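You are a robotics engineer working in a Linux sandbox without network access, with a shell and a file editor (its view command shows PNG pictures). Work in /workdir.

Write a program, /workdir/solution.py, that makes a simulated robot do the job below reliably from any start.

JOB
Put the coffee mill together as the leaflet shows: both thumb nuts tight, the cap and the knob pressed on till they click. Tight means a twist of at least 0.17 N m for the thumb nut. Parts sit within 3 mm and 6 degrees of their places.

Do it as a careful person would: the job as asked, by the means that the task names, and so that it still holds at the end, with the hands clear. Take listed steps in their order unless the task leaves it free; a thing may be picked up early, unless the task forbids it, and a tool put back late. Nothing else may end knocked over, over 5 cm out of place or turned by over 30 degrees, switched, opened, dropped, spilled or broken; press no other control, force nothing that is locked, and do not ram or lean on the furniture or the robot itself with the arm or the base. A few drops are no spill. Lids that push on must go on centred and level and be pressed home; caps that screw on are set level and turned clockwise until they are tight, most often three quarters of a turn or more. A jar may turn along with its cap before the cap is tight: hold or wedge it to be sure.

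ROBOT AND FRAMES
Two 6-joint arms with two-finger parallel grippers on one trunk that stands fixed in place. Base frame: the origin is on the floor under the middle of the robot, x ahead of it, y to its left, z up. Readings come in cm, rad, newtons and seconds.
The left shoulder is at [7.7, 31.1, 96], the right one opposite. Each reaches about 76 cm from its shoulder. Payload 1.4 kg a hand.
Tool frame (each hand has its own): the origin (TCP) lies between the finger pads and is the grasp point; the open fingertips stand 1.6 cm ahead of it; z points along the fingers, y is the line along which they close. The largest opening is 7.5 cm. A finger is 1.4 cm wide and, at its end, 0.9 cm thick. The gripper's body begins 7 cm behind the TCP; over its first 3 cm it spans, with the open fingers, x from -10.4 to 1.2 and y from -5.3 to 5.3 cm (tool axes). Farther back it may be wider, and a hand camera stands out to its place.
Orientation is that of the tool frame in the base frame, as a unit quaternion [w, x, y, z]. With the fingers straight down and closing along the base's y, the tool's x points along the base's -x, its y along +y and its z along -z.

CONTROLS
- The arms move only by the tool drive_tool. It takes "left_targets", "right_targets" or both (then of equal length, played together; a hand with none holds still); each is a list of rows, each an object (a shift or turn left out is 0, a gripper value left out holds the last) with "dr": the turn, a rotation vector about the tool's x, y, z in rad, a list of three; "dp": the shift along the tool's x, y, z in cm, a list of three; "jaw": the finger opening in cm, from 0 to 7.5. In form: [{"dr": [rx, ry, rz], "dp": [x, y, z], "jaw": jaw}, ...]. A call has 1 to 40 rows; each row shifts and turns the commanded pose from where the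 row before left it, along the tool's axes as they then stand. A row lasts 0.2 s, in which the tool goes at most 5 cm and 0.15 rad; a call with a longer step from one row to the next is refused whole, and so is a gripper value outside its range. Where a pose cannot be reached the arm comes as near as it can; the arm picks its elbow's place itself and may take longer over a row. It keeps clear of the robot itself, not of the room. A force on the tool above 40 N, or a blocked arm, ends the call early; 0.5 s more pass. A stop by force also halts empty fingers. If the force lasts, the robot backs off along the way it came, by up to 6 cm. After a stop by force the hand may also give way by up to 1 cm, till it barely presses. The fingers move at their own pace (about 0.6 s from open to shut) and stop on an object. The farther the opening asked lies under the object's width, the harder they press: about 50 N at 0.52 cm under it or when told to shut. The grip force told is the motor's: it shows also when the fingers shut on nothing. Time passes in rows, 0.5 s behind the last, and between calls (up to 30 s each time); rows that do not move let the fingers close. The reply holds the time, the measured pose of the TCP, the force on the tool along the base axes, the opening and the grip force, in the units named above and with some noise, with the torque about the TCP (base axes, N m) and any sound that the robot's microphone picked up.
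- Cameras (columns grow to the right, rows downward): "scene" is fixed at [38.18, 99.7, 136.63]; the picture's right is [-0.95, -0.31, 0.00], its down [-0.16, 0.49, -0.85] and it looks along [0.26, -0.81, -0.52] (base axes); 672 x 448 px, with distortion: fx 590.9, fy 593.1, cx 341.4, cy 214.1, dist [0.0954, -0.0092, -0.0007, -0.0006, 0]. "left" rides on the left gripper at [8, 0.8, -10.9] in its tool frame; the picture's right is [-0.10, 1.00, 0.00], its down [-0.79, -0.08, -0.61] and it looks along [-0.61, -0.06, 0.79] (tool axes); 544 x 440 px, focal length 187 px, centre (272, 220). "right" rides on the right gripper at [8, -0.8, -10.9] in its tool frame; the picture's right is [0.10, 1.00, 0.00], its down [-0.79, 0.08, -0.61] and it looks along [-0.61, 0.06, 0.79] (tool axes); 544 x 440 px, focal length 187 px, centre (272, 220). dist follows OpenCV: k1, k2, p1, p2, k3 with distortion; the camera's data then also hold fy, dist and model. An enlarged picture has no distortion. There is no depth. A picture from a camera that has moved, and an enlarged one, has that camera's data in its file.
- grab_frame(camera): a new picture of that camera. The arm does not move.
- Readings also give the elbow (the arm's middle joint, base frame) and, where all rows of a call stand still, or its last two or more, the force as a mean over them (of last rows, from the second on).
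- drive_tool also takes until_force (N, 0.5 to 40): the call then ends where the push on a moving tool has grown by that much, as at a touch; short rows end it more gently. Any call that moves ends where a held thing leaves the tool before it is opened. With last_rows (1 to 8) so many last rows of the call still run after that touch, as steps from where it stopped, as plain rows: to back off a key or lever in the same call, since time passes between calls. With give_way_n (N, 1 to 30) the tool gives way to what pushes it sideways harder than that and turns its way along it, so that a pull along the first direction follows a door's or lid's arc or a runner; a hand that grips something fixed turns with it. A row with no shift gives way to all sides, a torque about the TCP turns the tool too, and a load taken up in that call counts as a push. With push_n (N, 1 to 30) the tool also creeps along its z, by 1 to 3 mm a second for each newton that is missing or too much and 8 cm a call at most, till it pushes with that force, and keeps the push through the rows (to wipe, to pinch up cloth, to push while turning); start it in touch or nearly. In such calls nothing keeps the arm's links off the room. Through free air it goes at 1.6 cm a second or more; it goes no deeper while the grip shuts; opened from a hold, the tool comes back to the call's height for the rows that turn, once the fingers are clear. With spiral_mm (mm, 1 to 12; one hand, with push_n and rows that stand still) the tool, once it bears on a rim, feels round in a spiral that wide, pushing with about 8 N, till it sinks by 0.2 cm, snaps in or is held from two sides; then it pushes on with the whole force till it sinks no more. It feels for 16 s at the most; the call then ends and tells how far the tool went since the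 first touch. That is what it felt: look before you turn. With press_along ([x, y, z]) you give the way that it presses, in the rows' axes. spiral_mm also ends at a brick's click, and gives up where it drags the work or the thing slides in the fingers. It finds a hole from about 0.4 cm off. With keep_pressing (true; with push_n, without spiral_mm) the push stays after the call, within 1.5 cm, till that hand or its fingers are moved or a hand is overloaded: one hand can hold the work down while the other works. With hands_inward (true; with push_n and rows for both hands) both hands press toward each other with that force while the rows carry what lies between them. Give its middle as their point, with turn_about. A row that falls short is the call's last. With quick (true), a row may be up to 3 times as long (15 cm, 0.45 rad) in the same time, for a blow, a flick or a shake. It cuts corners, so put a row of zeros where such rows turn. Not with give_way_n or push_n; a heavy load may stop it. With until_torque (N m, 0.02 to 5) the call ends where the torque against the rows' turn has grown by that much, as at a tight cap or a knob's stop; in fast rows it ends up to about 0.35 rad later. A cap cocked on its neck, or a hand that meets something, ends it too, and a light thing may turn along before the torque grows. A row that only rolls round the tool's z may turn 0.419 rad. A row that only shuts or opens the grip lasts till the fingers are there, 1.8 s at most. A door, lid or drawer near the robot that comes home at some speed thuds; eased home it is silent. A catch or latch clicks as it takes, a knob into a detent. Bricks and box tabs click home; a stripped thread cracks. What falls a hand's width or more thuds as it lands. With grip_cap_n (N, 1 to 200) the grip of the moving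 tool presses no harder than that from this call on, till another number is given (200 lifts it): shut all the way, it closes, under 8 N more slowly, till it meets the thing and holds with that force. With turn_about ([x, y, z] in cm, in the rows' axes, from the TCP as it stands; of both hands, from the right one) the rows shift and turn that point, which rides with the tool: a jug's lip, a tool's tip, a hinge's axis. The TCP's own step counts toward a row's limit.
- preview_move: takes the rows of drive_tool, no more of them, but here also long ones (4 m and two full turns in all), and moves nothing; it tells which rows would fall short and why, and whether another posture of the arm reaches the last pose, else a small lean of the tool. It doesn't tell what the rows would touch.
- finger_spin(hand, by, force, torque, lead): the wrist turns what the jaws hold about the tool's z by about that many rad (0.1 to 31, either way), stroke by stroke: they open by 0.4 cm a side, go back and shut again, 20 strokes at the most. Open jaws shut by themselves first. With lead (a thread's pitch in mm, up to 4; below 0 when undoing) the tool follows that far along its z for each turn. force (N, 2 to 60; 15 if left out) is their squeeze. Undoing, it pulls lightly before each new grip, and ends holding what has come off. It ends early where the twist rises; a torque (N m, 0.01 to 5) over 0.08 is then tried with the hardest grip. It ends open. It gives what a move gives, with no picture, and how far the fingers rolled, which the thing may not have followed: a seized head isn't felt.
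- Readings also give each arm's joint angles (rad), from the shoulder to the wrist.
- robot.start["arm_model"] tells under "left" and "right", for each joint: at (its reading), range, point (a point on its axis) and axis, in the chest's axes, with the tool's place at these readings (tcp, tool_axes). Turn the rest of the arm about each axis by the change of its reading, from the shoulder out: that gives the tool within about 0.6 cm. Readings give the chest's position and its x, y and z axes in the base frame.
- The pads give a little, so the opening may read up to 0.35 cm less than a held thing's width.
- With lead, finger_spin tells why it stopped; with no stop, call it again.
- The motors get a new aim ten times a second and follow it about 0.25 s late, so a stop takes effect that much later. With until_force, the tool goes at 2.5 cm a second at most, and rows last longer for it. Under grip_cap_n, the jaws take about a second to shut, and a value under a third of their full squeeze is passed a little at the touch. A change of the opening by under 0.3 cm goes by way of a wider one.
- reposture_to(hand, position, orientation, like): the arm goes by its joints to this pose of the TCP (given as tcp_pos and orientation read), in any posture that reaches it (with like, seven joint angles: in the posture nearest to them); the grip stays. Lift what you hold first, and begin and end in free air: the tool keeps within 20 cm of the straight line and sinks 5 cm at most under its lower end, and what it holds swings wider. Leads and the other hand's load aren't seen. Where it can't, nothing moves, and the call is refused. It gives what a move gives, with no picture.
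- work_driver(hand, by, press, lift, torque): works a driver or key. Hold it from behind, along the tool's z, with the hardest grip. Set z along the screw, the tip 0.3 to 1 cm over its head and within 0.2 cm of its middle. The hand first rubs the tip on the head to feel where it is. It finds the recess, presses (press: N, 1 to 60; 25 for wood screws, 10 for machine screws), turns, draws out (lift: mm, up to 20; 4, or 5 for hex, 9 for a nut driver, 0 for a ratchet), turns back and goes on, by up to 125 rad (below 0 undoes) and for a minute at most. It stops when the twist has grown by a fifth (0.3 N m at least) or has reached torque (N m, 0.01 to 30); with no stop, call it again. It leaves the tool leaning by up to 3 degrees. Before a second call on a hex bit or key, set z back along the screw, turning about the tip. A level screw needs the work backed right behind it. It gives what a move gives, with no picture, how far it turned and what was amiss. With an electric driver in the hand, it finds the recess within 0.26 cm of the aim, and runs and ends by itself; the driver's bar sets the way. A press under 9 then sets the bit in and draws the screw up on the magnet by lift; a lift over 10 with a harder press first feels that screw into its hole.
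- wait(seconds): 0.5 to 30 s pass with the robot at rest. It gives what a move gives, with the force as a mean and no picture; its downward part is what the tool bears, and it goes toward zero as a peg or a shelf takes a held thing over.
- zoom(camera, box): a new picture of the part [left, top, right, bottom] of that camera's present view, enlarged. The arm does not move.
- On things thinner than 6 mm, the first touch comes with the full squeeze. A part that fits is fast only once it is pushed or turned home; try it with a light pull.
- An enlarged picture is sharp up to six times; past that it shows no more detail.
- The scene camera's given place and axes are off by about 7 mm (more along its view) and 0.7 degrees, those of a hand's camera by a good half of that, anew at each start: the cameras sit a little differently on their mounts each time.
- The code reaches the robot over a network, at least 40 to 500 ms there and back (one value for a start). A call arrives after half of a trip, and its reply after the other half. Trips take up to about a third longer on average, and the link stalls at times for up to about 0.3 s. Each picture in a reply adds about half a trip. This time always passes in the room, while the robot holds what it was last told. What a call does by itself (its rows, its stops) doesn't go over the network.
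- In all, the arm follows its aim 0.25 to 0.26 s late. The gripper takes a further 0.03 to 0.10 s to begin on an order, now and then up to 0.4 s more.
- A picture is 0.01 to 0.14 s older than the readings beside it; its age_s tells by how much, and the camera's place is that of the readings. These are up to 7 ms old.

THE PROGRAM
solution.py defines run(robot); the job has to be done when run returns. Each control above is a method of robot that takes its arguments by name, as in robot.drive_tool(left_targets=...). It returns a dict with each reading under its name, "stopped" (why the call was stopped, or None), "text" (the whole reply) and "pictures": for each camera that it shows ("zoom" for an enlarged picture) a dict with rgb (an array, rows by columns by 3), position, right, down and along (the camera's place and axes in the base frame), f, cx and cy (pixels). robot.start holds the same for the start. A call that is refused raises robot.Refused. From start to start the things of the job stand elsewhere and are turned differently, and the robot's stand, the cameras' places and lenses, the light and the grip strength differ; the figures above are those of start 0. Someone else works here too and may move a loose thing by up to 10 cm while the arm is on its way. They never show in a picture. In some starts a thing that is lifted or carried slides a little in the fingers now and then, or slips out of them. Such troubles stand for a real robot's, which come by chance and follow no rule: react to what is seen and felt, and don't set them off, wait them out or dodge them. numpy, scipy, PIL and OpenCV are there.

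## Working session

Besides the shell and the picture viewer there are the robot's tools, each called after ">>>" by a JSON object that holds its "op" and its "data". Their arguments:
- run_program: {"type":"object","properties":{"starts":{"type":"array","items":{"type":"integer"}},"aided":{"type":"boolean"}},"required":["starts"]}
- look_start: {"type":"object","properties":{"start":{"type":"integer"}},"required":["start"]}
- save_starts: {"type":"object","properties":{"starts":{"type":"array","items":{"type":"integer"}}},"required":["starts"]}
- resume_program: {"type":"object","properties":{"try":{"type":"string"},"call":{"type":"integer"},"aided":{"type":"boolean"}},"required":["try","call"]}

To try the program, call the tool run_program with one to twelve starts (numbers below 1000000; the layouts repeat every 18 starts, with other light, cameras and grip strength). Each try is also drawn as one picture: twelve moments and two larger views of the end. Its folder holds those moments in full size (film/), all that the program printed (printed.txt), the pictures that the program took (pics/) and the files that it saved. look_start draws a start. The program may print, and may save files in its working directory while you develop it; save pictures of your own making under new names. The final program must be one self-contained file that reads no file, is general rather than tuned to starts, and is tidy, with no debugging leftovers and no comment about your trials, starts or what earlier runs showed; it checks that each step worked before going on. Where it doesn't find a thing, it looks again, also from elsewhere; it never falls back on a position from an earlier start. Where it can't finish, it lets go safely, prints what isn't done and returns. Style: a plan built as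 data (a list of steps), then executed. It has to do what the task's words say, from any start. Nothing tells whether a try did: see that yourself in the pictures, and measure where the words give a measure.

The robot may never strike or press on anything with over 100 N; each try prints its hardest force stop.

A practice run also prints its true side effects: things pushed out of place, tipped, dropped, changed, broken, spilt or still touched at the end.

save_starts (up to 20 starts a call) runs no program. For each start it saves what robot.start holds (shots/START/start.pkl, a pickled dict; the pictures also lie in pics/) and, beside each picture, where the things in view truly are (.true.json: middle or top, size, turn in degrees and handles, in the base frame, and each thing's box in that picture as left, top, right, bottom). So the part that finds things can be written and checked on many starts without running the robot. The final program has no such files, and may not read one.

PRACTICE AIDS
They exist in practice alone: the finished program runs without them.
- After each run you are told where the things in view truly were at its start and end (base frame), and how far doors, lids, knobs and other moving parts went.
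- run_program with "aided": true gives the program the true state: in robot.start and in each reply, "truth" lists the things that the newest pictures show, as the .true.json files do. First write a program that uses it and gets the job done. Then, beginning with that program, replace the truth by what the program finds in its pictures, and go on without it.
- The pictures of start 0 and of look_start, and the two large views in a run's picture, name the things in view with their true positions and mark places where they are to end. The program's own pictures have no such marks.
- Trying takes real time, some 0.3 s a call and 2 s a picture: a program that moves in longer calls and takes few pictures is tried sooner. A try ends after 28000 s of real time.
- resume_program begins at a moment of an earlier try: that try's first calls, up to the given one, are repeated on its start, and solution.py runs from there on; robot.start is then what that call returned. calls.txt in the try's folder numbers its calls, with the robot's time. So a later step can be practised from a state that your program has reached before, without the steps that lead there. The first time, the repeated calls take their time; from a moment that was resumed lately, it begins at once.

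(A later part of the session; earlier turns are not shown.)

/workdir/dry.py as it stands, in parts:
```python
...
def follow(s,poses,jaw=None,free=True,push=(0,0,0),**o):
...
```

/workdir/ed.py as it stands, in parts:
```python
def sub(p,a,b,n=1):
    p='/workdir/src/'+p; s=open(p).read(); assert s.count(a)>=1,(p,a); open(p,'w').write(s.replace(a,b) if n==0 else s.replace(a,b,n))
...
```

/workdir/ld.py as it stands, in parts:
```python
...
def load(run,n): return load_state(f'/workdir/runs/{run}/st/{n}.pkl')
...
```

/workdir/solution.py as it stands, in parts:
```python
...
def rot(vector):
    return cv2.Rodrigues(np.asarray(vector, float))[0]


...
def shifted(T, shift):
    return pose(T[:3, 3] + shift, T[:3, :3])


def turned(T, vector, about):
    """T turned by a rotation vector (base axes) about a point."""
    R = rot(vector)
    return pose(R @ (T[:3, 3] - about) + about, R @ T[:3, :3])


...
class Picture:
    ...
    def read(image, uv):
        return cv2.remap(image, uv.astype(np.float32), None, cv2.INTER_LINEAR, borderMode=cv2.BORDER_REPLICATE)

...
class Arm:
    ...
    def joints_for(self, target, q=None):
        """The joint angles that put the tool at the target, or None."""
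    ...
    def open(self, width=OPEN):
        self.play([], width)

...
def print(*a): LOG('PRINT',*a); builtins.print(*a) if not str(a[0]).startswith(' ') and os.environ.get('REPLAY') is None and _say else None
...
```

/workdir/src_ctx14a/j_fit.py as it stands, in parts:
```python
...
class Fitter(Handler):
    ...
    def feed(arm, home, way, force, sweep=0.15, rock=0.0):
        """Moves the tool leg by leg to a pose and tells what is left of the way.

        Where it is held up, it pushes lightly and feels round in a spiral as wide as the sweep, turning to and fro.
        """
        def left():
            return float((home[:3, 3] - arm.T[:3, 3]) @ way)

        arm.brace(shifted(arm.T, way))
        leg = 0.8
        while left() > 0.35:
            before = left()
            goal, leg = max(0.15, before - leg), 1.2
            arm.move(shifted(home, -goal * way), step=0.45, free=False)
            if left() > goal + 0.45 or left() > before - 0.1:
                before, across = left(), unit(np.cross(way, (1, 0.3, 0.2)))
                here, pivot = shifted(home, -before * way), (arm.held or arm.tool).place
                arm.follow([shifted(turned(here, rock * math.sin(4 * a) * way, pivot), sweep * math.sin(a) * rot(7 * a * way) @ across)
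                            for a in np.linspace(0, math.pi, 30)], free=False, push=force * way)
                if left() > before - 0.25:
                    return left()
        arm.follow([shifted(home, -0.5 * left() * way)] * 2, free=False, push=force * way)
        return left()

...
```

```bash
cd /workdir; cat src/e_search.py src/f_bench.py
```

```text
# ---------------------------------------------------------------- finding things in a picture

def level_grid(middle, radius, step):
    a = np.arange(-radius, radius + 1e-6, step)
    return np.stack(np.meshgrid(a, a, [0.0]), -1).reshape(-1, 3) + middle


def hues(colours):
    return np.log((colours[..., [0, 2]] + 4) / (colours[..., 1:2] + 4))


def search(picture, shape, spots, turns, slack, others=(), keep=6):
    """The poses, among all spots and turns, at which the shape's edges find most support; the best first."""
    probe, found = Body("probe", shape), []
    cells = np.unique(np.floor((spots - spots.min(0)) / 14), axis=0, return_inverse=True)[1].ravel() if len(spots) else []
    for cell in set(cells):
        group = spots[cells == cell]
        middle = group[np.argmin(np.linalg.norm(group - group.mean(0), axis=1))]
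        cloud = middle + shape.reach * np.vstack([level_grid(UP * z, 1, 0.25) for z in (0, 0.5, 1, 1.5, 2)])
        screens = [body for body in others if len(in_sight(picture.camera.place, cloud, [body])) < len(cloud)]
        for turn in turns:
            probe.T = shape.resting(middle, turn)
            outline = Outline(picture, probe, screens, 70)
            if len(outline) > 12:
                scores = outline.scores(group - middle, slack)
                for _ in range(3):
                    best = np.argmax(scores)
                    found.append((scores[best], shifted(probe.T, group[best] - middle)))
                    scores[np.linalg.norm(group - group[best], axis=1) < 3 * slack] = 0
    chosen = []
    for _, T in sorted(found, key=lambda entry: -entry[0]):
        if len(chosen) < keep and all(size_of(gap_between(T, other), shape.reach) > 4 * slack for other in chosen):
            chosen.append(T)
    return chosen


def yaws(middle, span, step):
    """Turns about the vertical, in degrees."""
    return [rot(UP * angle * DEG) for angle in np.arange(middle - span / 2, middle + span / 2, step)]


def stances(lean, period, step):
    """Turns, about a step apart, that lean an axis by up to an angle toward all sides and roll it through a period."""
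    return [leaning(heading, tip) @ rot(UP * roll) for tip in np.arange(step / 2, lean, step)
            for heading in np.arange(0, 2 * math.pi, step / math.sin(tip)) for roll in np.arange(0, period or step, step)]


def in_sight(eye, points, screens):
    """Those of the points that none of the screens hides from the eye."""
    for screen in screens:
        back = inv(screen.world)
        points = points[~screen.shape.hides(apply(back, eye), apply(back, points))]
    return points


def share_in_sight(eye, part, screens):
    """How much of that side of a part which faces the eye is not hidden by other things."""
    facing = in_sight(eye, apply(part.world, part.kind.skin), [part])
    return len(in_sight(eye, facing, screens)) / max(len(facing), 1)


def colour_gap(picture, part, others):
    """How far the colour seen on a part is from that of its kind."""
    uv = picture.project(in_sight(picture.camera.place, apply(part.world, part.kind.skin), {part, *others}))
    uv = uv[picture.inside(uv)]
    if len(uv) < 5:
        return math.inf
    return part.kind.colour_gap(np.median(hues(picture.read(picture.smooth, uv[None])[0]), axis=0))


# ---------------------------------------------------------------- what is known about the work bench

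GOOD_MATCH, FAIR_MATCH = 0.68, 0.55
COLOUR_TOLERANCE = 0.25


class Part(Body):
    def __init__(self, kind, T):
        super().__init__(kind.name, kind.shape, T)
        self.kind, self.width = kind, kind.width
        self.seat = None    # the seat that it is in, or on its way into
        self.toppled = lean_of(T) > 30 * DEG
        self.seen_from = T[:3, 3] + UP
        self.clicked = False

    @property
    def askew(self):
        """Whether it leans otherwise than it can on a level floor."""
        return min(abs(lean_of(self.world) / DEG - lean) for lean in (0, *self.kind.leans)) > 5


class Bench:
    """The mill, the trays and the parts, as the hand cameras have seen them."""

    def __init__(self, robot):
        self.left, self.right = self.arms = Arm(robot, "left"), Arm(robot, "right")
        self.left.other, self.right.other = self.right, self.left
        self.mill, self.trays, self.parts, self.stands = None, [], [], []

    @property
    def solids(self):
        return [self.mill] * bool(self.mill) + self.parts + self.stands

    @property
    def screens(self):
        """Everything that may hide something from a camera."""
        return self.solids + [body for arm in self.arms for body in (arm.fingers, arm.palm)]

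    def on_floor(self, spots):
        """The spots moved up or down on to the mill, tray or table beneath them."""
        spots = np.array(spots, float).reshape(-1, 3)
        spots[:, 2] = TABLE
        for tray in self.trays:
            spots[(np.abs(apply(inv(tray.world), spots)) < TRAY.high)[:, :2].all(1), 2] += TRAY_FLOOR
        spots[(np.abs(apply(inv(self.mill.T), spots))[:, :2] < (7.5, 5.5)).all(1), 2] += MILL_TOP
        return spots

    def beside_mill(self, arm):
        return self.mill.place + (0, math.copysign(27, arm.base[1]), 0)

    def place_camera(self, arm):
        """Finds from the sight of its own fingers where a camera sits on its hand."""
        picture, nominal = arm.picture(apply(arm.T, (0, 0, -1.0)), 4.6), arm.mount
        shifts = np.vstack([level_grid(UP * z, 1.2, 0.15) for z in np.arange(-1.6, 1.7, 0.2)])
        scores = Outline(picture, arm.fingers, [arm.palm], 120).scores(shifts @ arm.T[:3, :3].T, 0.1)
        arm.camera.T = shifted(nominal, -shifts[np.argmax(scores)])
        fit = Fit([(picture, arm.fingers)], {arm.camera: (nominal, spread([0.4, 0.4, 0.6], 0.3))}, [arm.palm])
        if fit.match(arm.fingers) < FAIR_MATCH:
            arm.camera.T = nominal
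            raise Trouble(f"the {arm.side} camera does not make out its fingers")

    def find_mill(self, arm):
        """Searches the whole view for the mill. The first sight of it fixes the frame for both arms."""
        picture, prior, screens = arm.picture(), arm.prior(), [arm.fingers, arm.palm]
        spots = level_grid((arm.base[0] + 48, 0, TABLE), 36, 0.6)
        spots = spots[picture.inside(picture.project(spots), 30) & (np.abs(spots[:, 0] - arm.base[0] - 48) < 22)]
        probe = Body("mill", MILL)

        def attempt():
            priors = {arm.tool: prior, probe: (probe.T, spread([5, 5, 0.01], [0.01, 0.01, 10]))}
            for width in (1.6, 0.5):
                fit = Fit([(picture, probe)], priors, screens, width)
            return fit.match(probe), fit

        if best_of(probe, search(picture, MILL, spots, yaws(-90, 110, 8), 0.7, screens, 8), attempt, [arm.tool])[0] < 0.62:
            arm.tool.T = prior[0]
            raise Trouble("the mill is not to be seen")
        self.mill = self.mill or Body("mill", MILL, pose(probe.place, yaw_of(probe.T)))
        arm.tool.T = self.mill.T @ inv(probe.T) @ arm.T
        arm.learn(Fit([(picture, self.mill)], {arm.tool: prior}, screens))
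        self.focus_on_mill(arm)

    def focus_on_mill(self, arm):
        arm.learn(Fit([(arm.picture(self.mill.place + 6 * UP, 10), self.mill)], {arm.tool: arm.prior()}, self.screens))

    def orient(self, arm):
        """Takes a picture and learns from the mill and the trays in it where the hand truly is, and if the mill has shifted."""
        picture, prior, mill = arm.picture(), arm.prior(), self.mill.T
        marks, doubt = [self.mill] + self.trays, np.linalg.inv(prior[1])
        width = float(np.clip(2 * math.sqrt(doubt[:3, :3].trace() + 400 * doubt[3:, 3:].trace()), 0.5, 2.0))
        rng, results = np.random.default_rng(0), []

        def attempt(tool, place, band, freedom=1.0):
            arm.tool.T, self.mill.T = tool, place
            priors = {arm.tool: prior, self.mill: (place, spread([0.03 * freedom] * 2 + [1e-4], [1e-4, 1e-4, 0.3 * freedom]))}
            for band in [band] + [0.4] * (band > 0.9 or bool(results)):
                fit = Fit([(picture, mark) for mark in marks], priors, self.screens, band)
            worst = min([fit.match(mark) for mark in marks if sum(map(len, fit.support.get(mark, []))) > 100], default=1)
            results.append((fit.match(*marks) - max(0.0, FAIR_MATCH - worst) - 0.1 * (freedom > 1), fit, arm.T, self.mill.T))
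            return results[-1][0]

        guesses = [prior[0] @ from_twist(1.5 * bool(k) * rng.multivariate_normal(np.zeros(6), doubt)) for k in range(12)]
        if not any(attempt(tool, mill, width + 0.1 * k) > GOOD_MATCH for k, tool in enumerate(guesses)) and self.trays:
            arm.tool.T = prior[0]
            if max(result[0] for result in results) < 0.6:
                turns = yaws(yaw_of(mill) / DEG, 64, 8)
                for place in search(picture, MILL, level_grid(mill[:3, 3], 12, 0.6), turns, 0.7, [arm.fingers, arm.palm], 4):
                    attempt(prior[0], place, 1.6, 40)
        score, fit, arm.tool.T, self.mill.T = max(results, key=lambda result: result[0])
        if score < 0.5:
            arm.tool.T, self.mill.T = prior[0], mill
            raise Trouble(f"the {arm.side} camera does not make out the mill and the trays")
        arm.learn(fit)
        return picture

    def find_tray(self, arm):
        """Searches the arm's side of the mill for a tray."""
        picture = self.orient(arm)
        spots = level_grid(self.beside_mill(arm), 12, 0.5)
        spots = spots[picture.inside(picture.project(spots), 80)]
        tray = Body("tray", TRAY)

        def attempt():
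            for width in (1.2, 0.4):
                fit = Fit([(picture, tray), (picture, self.mill)],
                          {arm.tool: arm.prior(), tray: (tray.T, spread([2, 2, 0.01], [0.01, 0.01, 5]))}, self.screens, width)
            arm.tool.T = arm.prior()[0]
            return fit.match(tray), fit

        if best_of(tray, search(picture, TRAY, spots, yaws(-90, 70, 2.5), 0.5, self.screens, 5), attempt)[0] < 0.62:
            raise Trouble(f"no tray is to be seen on the {arm.side}")
        tray.T = pose((*tray.place[:2], TABLE), yaw_of(tray.T))
        self.trays.append(tray)
        return tray

    def fit_resting(self, part, picture, width):
        """Fits a part that rests on something; tells how well its edges and its colour agree."""
        lean = (7, 7) if part.askew else (2, 2) if part.toppled else (0.1, 2 if part.name == "crank" else 0.1)
        doubt = spread([0.6, 0.6, 0.25 if part.askew else width / 6], [*lean, 10 if part.toppled or part.kind.period else 0.01])
        axes = np.kron(np.eye(2), part.T[:3, :3] if part.toppled else np.eye(3))
        fit = Fit([(picture, part)], {part: (part.T, axes.T @ doubt @ axes)}, self.screens, width)
        return fit.match(part) - 2 * max(0.0, colour_gap(picture, part, self.screens) - COLOUR_TOLERANCE), fit

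    def likeliest(self, kind, picture, spots, turns, slack):
        """Parts of a kind at the few likeliest of all spots and turns, with their scores; the best first."""
        others = [body for body in self.solids if body.name != kind.name + " stand"]
        for body in others:
            spots = spots[body.shape.distance(apply(inv(body.world), spots + 0.6 * UP)) > 0.5]
        parts = [Part(kind, T) for T in search(picture, kind.shape, spots, turns, slack, self.screens, 10)]
        parts = [part for part in parts if share_in_sight(picture.camera.place, part, self.screens) > 0.55][:6]
        scores = {part: self.fit_resting(part, picture, 2 * slack)[0] for part in parts}
        parts = [part for part in parts if scores[part] > 0.5
                 and all(body.shape.distance(apply(inv(body.world) @ part.T, [kind.shape.middle])) > 0.1 for body in others)]
        return {part: scores[part] for part in sorted(parts, key=scores.get, reverse=True)[:3]}

    def candidates(self, kind, lean, picture, middle, radius):
        """The few likeliest poses round a place for a part whose axis leans by so many degrees, as parts."""
        shape = kind.shape
        period = 360 if lean % 180 else kind.plain_period
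        slack = 0.3 if period and shape.reach > 4 else 0.17
        turns = [leaning(yaw, lean * DEG) for yaw in np.arange(0, max(period, 1) * DEG, 1.6 * slack / shape.reach)]
        spots = self.on_floor(level_grid(middle, radius, 1.3 * slack))
        if kind.name == "crank":
            spots = np.vstack([spots, spots + UP])
        uv = picture.project(spots + apply(shape.resting(0 * UP, turns[0]), shape.middle))
        keep = picture.inside(uv, 5)
        keep &= kind.colour_gap(hues(picture.smooth[tuple(np.clip(uv, 0, picture.size - 1).astype(int).T[::-1])])) < 2.7 * COLOUR_TOLERANCE
        keep &= picture.near_edge(uv, 0.6 * min(shape.high - shape.low) * picture.f / norm(middle - picture.camera.place))
        return self.likeliest(kind, picture, spots[keep], turns, slack)

    def strays(self, kind, picture, middle, radius):
        """The spots round a place where edges of the kind's colour run in all directions, and belong to nothing that is known."""
        known, brush = np.zeros(picture.size[::-1], np.uint8), np.ones((9, 9))
        for body in self.screens:
            for face in picture.project(apply(body.world, body.shape.points))[body.shape.faces].astype(np.int32):
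                cv2.fillConvexPoly(known, face, 1)
        coloured = (kind.colour_gap(hues(picture.smooth)) < 1.6 * COLOUR_TOLERANCE).astype(np.uint8)
        layers = (picture.edge_maps(1) > 150) & (cv2.dilate(coloured, brush) > cv2.dilate(known, brush))
        size = min(kind.shape.reach, 3.5) * picture.f / norm(middle - picture.camera.place)
        density = np.sort([cv2.blur(layer.astype(np.float32), (int(2 * size),) * 2) for layer in layers], axis=0)[:4].sum(0)
        spots = self.on_floor(level_grid(middle, radius, 0.5))
        spots = spots[np.min([np.linalg.norm((spots - arm.base)[:, :2], axis=1) for arm in self.arms], axis=0) < 62]
        uv = picture.project(spots + 0.6 * min(kind.shape.reach, 3.5) * UP)
        scores, found = picture.read(density * (known == 0), uv[None])[0] * picture.inside(uv, size / 2), []
        while len(found) < 2 and scores.max() > 0.12:
            found.append(spots[np.argmax(scores)])
            scores[np.linalg.norm(uv - uv[np.argmax(scores)], axis=1) < 2 * size] = 0
        return found

    def any_way_round(self, arm, kind, spot):
        """The likeliest poses near a spot, with their scores, for a part that may have come to lean on something."""
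        reach, slack = kind.shape.reach, 0.06 * kind.shape.reach + 0.06
        turns = stances((180 if kind.leans else 25) * DEG, kind.plain_period * DEG, 3 * slack / reach)
        spots = self.on_floor(level_grid(spot, 1 + 0.6 * reach, 1.6 * slack))
        return self.likeliest(kind, arm.picture(spot + UP, 1.5 * reach + 1), spots, turns, slack)

    def find_part(self, arm, kind, picture, middle, radius, upright):
        """Searches round a place for a part not yet known, and checks it in enlarged pictures."""
        scores = {}
        for lean in (0,) if upright else (0, *kind.leans):
            for part in self.candidates(kind, lean, picture, middle, radius):
                if (score := self.examine(arm, part, 0.3, range(0, 360, 30) if lean % 180 else (0,))) > FAIR_MATCH:
                    scores[part] = score - 0.08 * part.toppled
                    break
        if not upright and max(scores.values(), default=0) < GOOD_MATCH - 0.04:
            for spot in [part.place for part in scores][:1] or self.strays(kind, picture, middle, radius):
                for part in list(self.any_way_round(arm, kind, spot))[:1]:
                    if (score := self.examine(arm, part, 0.3)) > GOOD_MATCH - 0.04:
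                        scores[part] = score - 0.12
        part = max(scores, key=scores.get, default=None)
        if part:
            part.seen_from = arm.camera.place
            self.add(part)
        return part

    def add(self, part):
        """Notes a part and, at the first sight of it, the stand that it has on its tray."""
        self.parts.append(part)
        if part.name in STANDS and not any(stand.name == part.name + " stand" for stand in self.stands):
            self.stands.append(Body(part.name + " stand", STANDS[part.name], part.T))

    def examine(self, arm, part, width, angles=(0,)):
        """Fits a resting part to an enlarged picture of it, trying it turned by each of the angles (degrees)."""
        first, middle = part.T, apply(part.T, part.shape.middle)
        picture = arm.picture(middle, part.shape.reach + 0.6)
        if part.kind.period > part.kind.plain_period and not part.toppled:
            angles = 0, 30, -30
        starts = [turned(first, angle * DEG * UP, middle) for angle in angles]
        score, _ = best_of(part, starts, lambda: self.fit_resting(part, picture, width))
        part.T = min(part.kind.twins(part.T), key=lambda twin: norm(gap_between(first, twin)[3:]))
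        return score
```

```bash
cd /workdir; export OMP_NUM_THREADS=1; python - <<'E'
exec(open('/workdir/ed.py').read())
sub('j_fit.py','''                arm.follow([shifted(turned(here, rock * math.sin(4 * a) * way, pivot), sweep * math.sin(a) * rot(7 * a * way) @ across)
                            for a in np.linspace(0, math.pi, 30)], free=False, push=force * way)
''','''                spiral = [shifted(turned(here, rock * math.sin(4 * a) * way, pivot), sweep * math.sin(a) * rot(7 * a * way) @ across)
                          for a in np.linspace(0, math.pi, 30)]
                arm.follow([T for T in spiral if arm.joints_for(T, arm.q) is not None], free=False, push=force * way)
''')
E
diff -r src src_ctx14a; cat dry.py | head -40; time python dry.py 7 2>&1 | tail -8 | cut -c1-200; python build.py; python -m pyflakes solution.py 2>&1 | head; grep -n -i "open(\|pickle\|truth\|trial\|start [0-9]\|debug\|DEV" solution.py; wc solution.py
```

```text
diff -r src/j_fit.py src_ctx14a/j_fit.py
186,188c186,187
<                 spiral = [shifted(turned(here, rock * math.sin(4 * a) * way, pivot), sweep * math.sin(a) * rot(7 * a * way) @ across)
<                           for a in np.linspace(0, math.pi, 30)]
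<                 arm.follow([T for T in spiral if arm.joints_for(T, arm.q) is not None], free=False, push=force * way)
---
>                 arm.follow([shifted(turned(here, rock * math.sin(4 * a) * way, pivot), sweep * math.sin(a) * rot(7 * a * way) @ across)
>                             for a in np.linspace(0, math.pi, 30)], free=False, push=force * way)
# dry run of the whole plan with a perfect robot: tests planning only.  python dry.py LAYOUT [seed for moved parts]
exec(open('/workdir/ideal.py').read())
def LOG(*a): pass
def G(g): return g
stats={'rows':0,'rests':0,'blind':0,'mingap':99}
def follow(s,poses,jaw=None,free=True,push=(0,0,0),**o):
    for T in poses:
        q=s.joints_for(T,s.q)
        if q is None: raise Trouble(f'the {s.side} arm does not reach that far')
        s.q=s.aim=q; stats['rows']+=1
    stats['mingap']=min(stats['mingap'],s.gap_to_other(s.q))
    s.tool.T=s.calibration.predict(s.q)[0]
    if jaw is not None: setjaw(s,jaw or 2.2)
    if s.held and s.held.seat: s.held.clicked=True
    return {'text':'click'}
def setjaw(s,j): s.jaw=j; s.fingers.shape=hand_shape(j)
Arm.follow=follow; Arm.relax=lambda s:None; Arm.open=lambda s,w=OPEN:setjaw(s,w)
Arm.settle=lambda s,T,*a,**k:0*bool(follow(s,[T])); Arm.resync=lambda s:None; Fitter.on_course=lambda *a:True
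Arm.dip=lambda s,T,*a,**k:follow(s,[T])
Arm.picture=lambda *a,**k:None; Bench.focus_on_mill=lambda *a:None; Arm.learn=lambda *a:None; Arm.twist=lambda *a:.3
class Fit:
    def __init__(s,*a,**k): pass
_g=Handler.grip
def grip(s,part,g):
    Arm.shut=lambda a,f:(setjaw(a,part.kind.width),part.kind.width)[1]
    notes.append(f'{part.name[-6:]}:{g.arm.side[0]}{180-lean_of(g.hold)/DEG:.0f}({g.score:.1f})'); _g(s,part,g)
Handler.grip=grip
Scout.look_over=lambda *a:None; Fitter.find_crank=lambda *a:None; Bench.orient=lambda *a:None; Bench.examine=lambda *a:1; Handler.inspect=lambda *a:1; Fitter.sight=lambda *a:None
NutTurner.gauge=lambda s:setattr(s.nut,'T',s.bench.at(s.seat,0))
_ni=NutTurner.__init__
def ni(s,*a): _ni(s,*a); notes.append('[%s%.0f]'%(s.arm.side[0],(s.high-s.low)/DEG))
NutTurner.__init__=ni
def locate(s,arm,part,seat,far):
    if s.action!='fit': part.T=s.at(seat,0)
    return True
Fitter.locate=locate
def feed(arm,home,*a): follow(arm,[home]); return 0
Fitter.feed=staticmethod(feed)
_w=Planner.watch
def watch(s,arm,*work):
7 FAIL press_on crank knob: the crank knob is nowhere to be seen rows 1197 gap 9.3 cpu 99 ds cup:l45(2.2) pindle:l35(2.7) e burr:l40(2.6) g burr:l40(1.5) spring:l30(1.4) hopper:r55(2.2) mb nut:l45(1.4
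python3.13: No module named pyflakes
230:    """Information matrix for standard deviations of shift (cm) and turn (degrees) along a body's own axes."""
1030:    def open(self, width=OPEN):
1694:            arm.open(grasp.jaw)
1755:        arm.open()
2296:                arm.open(max(arm.jaw, KINDS[seat.part].width + SNUG))
  2363  14135 116560 solution.py
real	1m47.412s
user	1m40.078s
sys	0m0.352s
```

```bash
cd /workdir; export OMP_NUM_THREADS=1; sed -n 40,80p dry.py; cat ideal.py | head -40; time python dry.py 7 2>&1 | tail -8 | cut -c1-900
```

```text
def watch(s,arm,*work):
    _w(s,arm,*work); d=norm((arm.camera.place-s.mill.place)[:2])
    if arm.T[2,3]>99.9 and arm.T[0,3]<31: notes.append('BLIND')
    elif d>36: notes.append('w%.0f'%d)
Planner.watch=watch
i=int(sys.argv[1]); b=ideal(i); notes=[]; t=time.process_time()
for arm in b.arms: follow(arm,[tool_pose((40,arm.base[1],100),0,.5)])
rng=np.random.default_rng(int(os.environ['MOVE'])) if 'MOVE' in os.environ else None
first,last=map(int,os.environ.get('STEPS','0,99').split(','))
assemble(b,first)
def displace(name):
    p=next(p for p in b.parts if p.name==name and not p.seat)
    for _ in range(200):
        a=rng.uniform(0,6.28); T=pose(b.on_floor(p.place+rng.uniform(3,10)*np.array([np.cos(a),np.sin(a),0]))[0],yaw_of(p.T)+rng.normal(0,.1))
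        if b.room(p.kind.skin,[shifted(T,.1*UP)],b.obstacles(p))[:-1].min()>0.05 and b.room(p.kind.skin,[T],[o for o in b.solids if o is not p])[:-1].min()>1: p.T=T; return
try:
    for b.action,seat in PLAN[first:last]:
        if rng and b.action in('fit','press_on') and seat.part!='spindle' and rng.random()<.5: displace(seat.part); notes.append('*')
        getattr(b,b.action)(seat)
    b.stand_down(); res='ok'
except Trouble as e:
    res=f'FAIL {b.action} {seat.part}: {e}'; tb=sys.exc_info()[2]; names=[]
    while tb.tb_next: tb=tb.tb_next; names.append(tb.tb_frame.f_code.co_name)
    L=tb.tb_frame.f_locals
    if 'nodes' in L:
        a=L['arm']; print(names,'nodes',[T[:3,3].round().tolist() for T in L['nodes']],'reached',L['reached'],'ends',[round(r,2) for _,r in L['ends']],'apart',L['apart'],'other',a.other.T[:3,3],'gap',a.gap_to_other(a.joints_for(L['goal'])),heading_of(a.T)/DEG,heading_of(L['goal'])/DEG)
        for T in (a.T,L['goal']): print({o.name:round(r,2) for o,r in zip(L['obstacles']+[Body('table')],b.room(L['points'],[T],L['obstacles'])[:,0]) if r<3})
print(i,res,'rows',stats['rows'],'gap %.1f'%stats['mingap'],'cpu %.0f'%(time.process_time()-t),' '.join(notes))
# offline bench built from the truth of a layout (no robot)
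import glob,pickle,sys,types,time,os
_src=''.join(open(f).read() for f in sorted(glob.glob('/workdir/src/*.py')))
exec(compile(_src,'solution_src','exec'))
np.set_printoptions(precision=2,suppress=True,linewidth=200)
TRUTH=pickle.load(open('/workdir/truth0.pkl','rb'))
START=pickle.load(open('/workdir/shots/0/start.pkl','rb'))
NAMES={'mill spindle':'spindle','bean hopper':'hopper','mill crank':'crank'}
def ideal(i):
    b=Assembler(types.SimpleNamespace(start=START))
    for t in TRUTH[i]:
        n=NAMES.get(t['name'],t['name'])
        if 'yaw' not in t: continue
        T=pose((*t['centre'][:2],t['foot_top_z'][0]),t['yaw']*DEG)
        if n=='coffee mill': b.mill=Body('mill',MILL,T)
        elif 'tray' in n: b.trays.append(Body('tray',TRAY,T))
        elif n in KINDS:
            k=KINDS[n]; b.add(Part(k,T@pose(-k.shape.middle*[1,1,0])))
    if len(b.trays)<2:
        cap=next(p for p in b.parts if p.name=='spindle cap'); T=cap.T@pose((-0.5,0,-0.5)); b.trays.append(Body('tray',TRAY,T))
    b.trays.sort(key=lambda t:-t.place[1])
    return b
PLAN=build_plan()
def assemble(b,upto):
    for action,seat in PLAN[:upto]:
        p=b.part_in(seat) or next(p for p in b.parts if p.name==seat.part and not p.seat)
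        p.T=b.at(seat,seat.loose if action=='fit' else 0); p.seat=seat
7 FAIL press_on crank knob: the crank knob is nowhere to be seen rows 1197 gap 9.3 cpu 79 ds cup:l45(2.2) pindle:l35(2.7) e burr:l40(2.6) g burr:l40(1.5) spring:l30(1.4) hopper:r55(2.2) mb nut:l45(1.4) [l58] mb nut:l30(1.4) mb nut:r40(1.3) [r84]  cover:l50(2.0) g ring:r50(-0.4) crank:l45(0.5) le cap:r50(0.8)
real	1m20.372s
user	1m19.476s
sys	0m0.171s
```

```bash
cd /workdir; python - <<'E'
import pickle
T=pickle.load(open('truth0.pkl','rb'))
print([t['name'] for t in T[7]])
E
cp -r src src_ctx15a; python -c "import ast;ast.parse(open('solution.py').read());print('ok')"; tail -12 solution.py
```

```text
['coffee mill', 'grounds cup', 'mill spindle', 'cone burr', 'coil spring', 'ring burr', 'bean hopper', 'hopper cover', 'setting ring', 'mill crank', 'thumb nut', 'thumb nut', 'spindle cap', 'duster', 'burr tray']
ok
                bench.recover(seat, trouble)


def run(robot):
    bench, plan = Assembler(robot), build_plan()
    try:
        bench.get_bearings()
        execute(bench, plan)
        bench.stand_down()
    except (Caught, *FAULTS) as trouble:
        print(trouble)
    print("Not done: " + ", ".join(f"{action} {seat.part}" for action, seat in plan) if plan else "The mill is put together.")
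```

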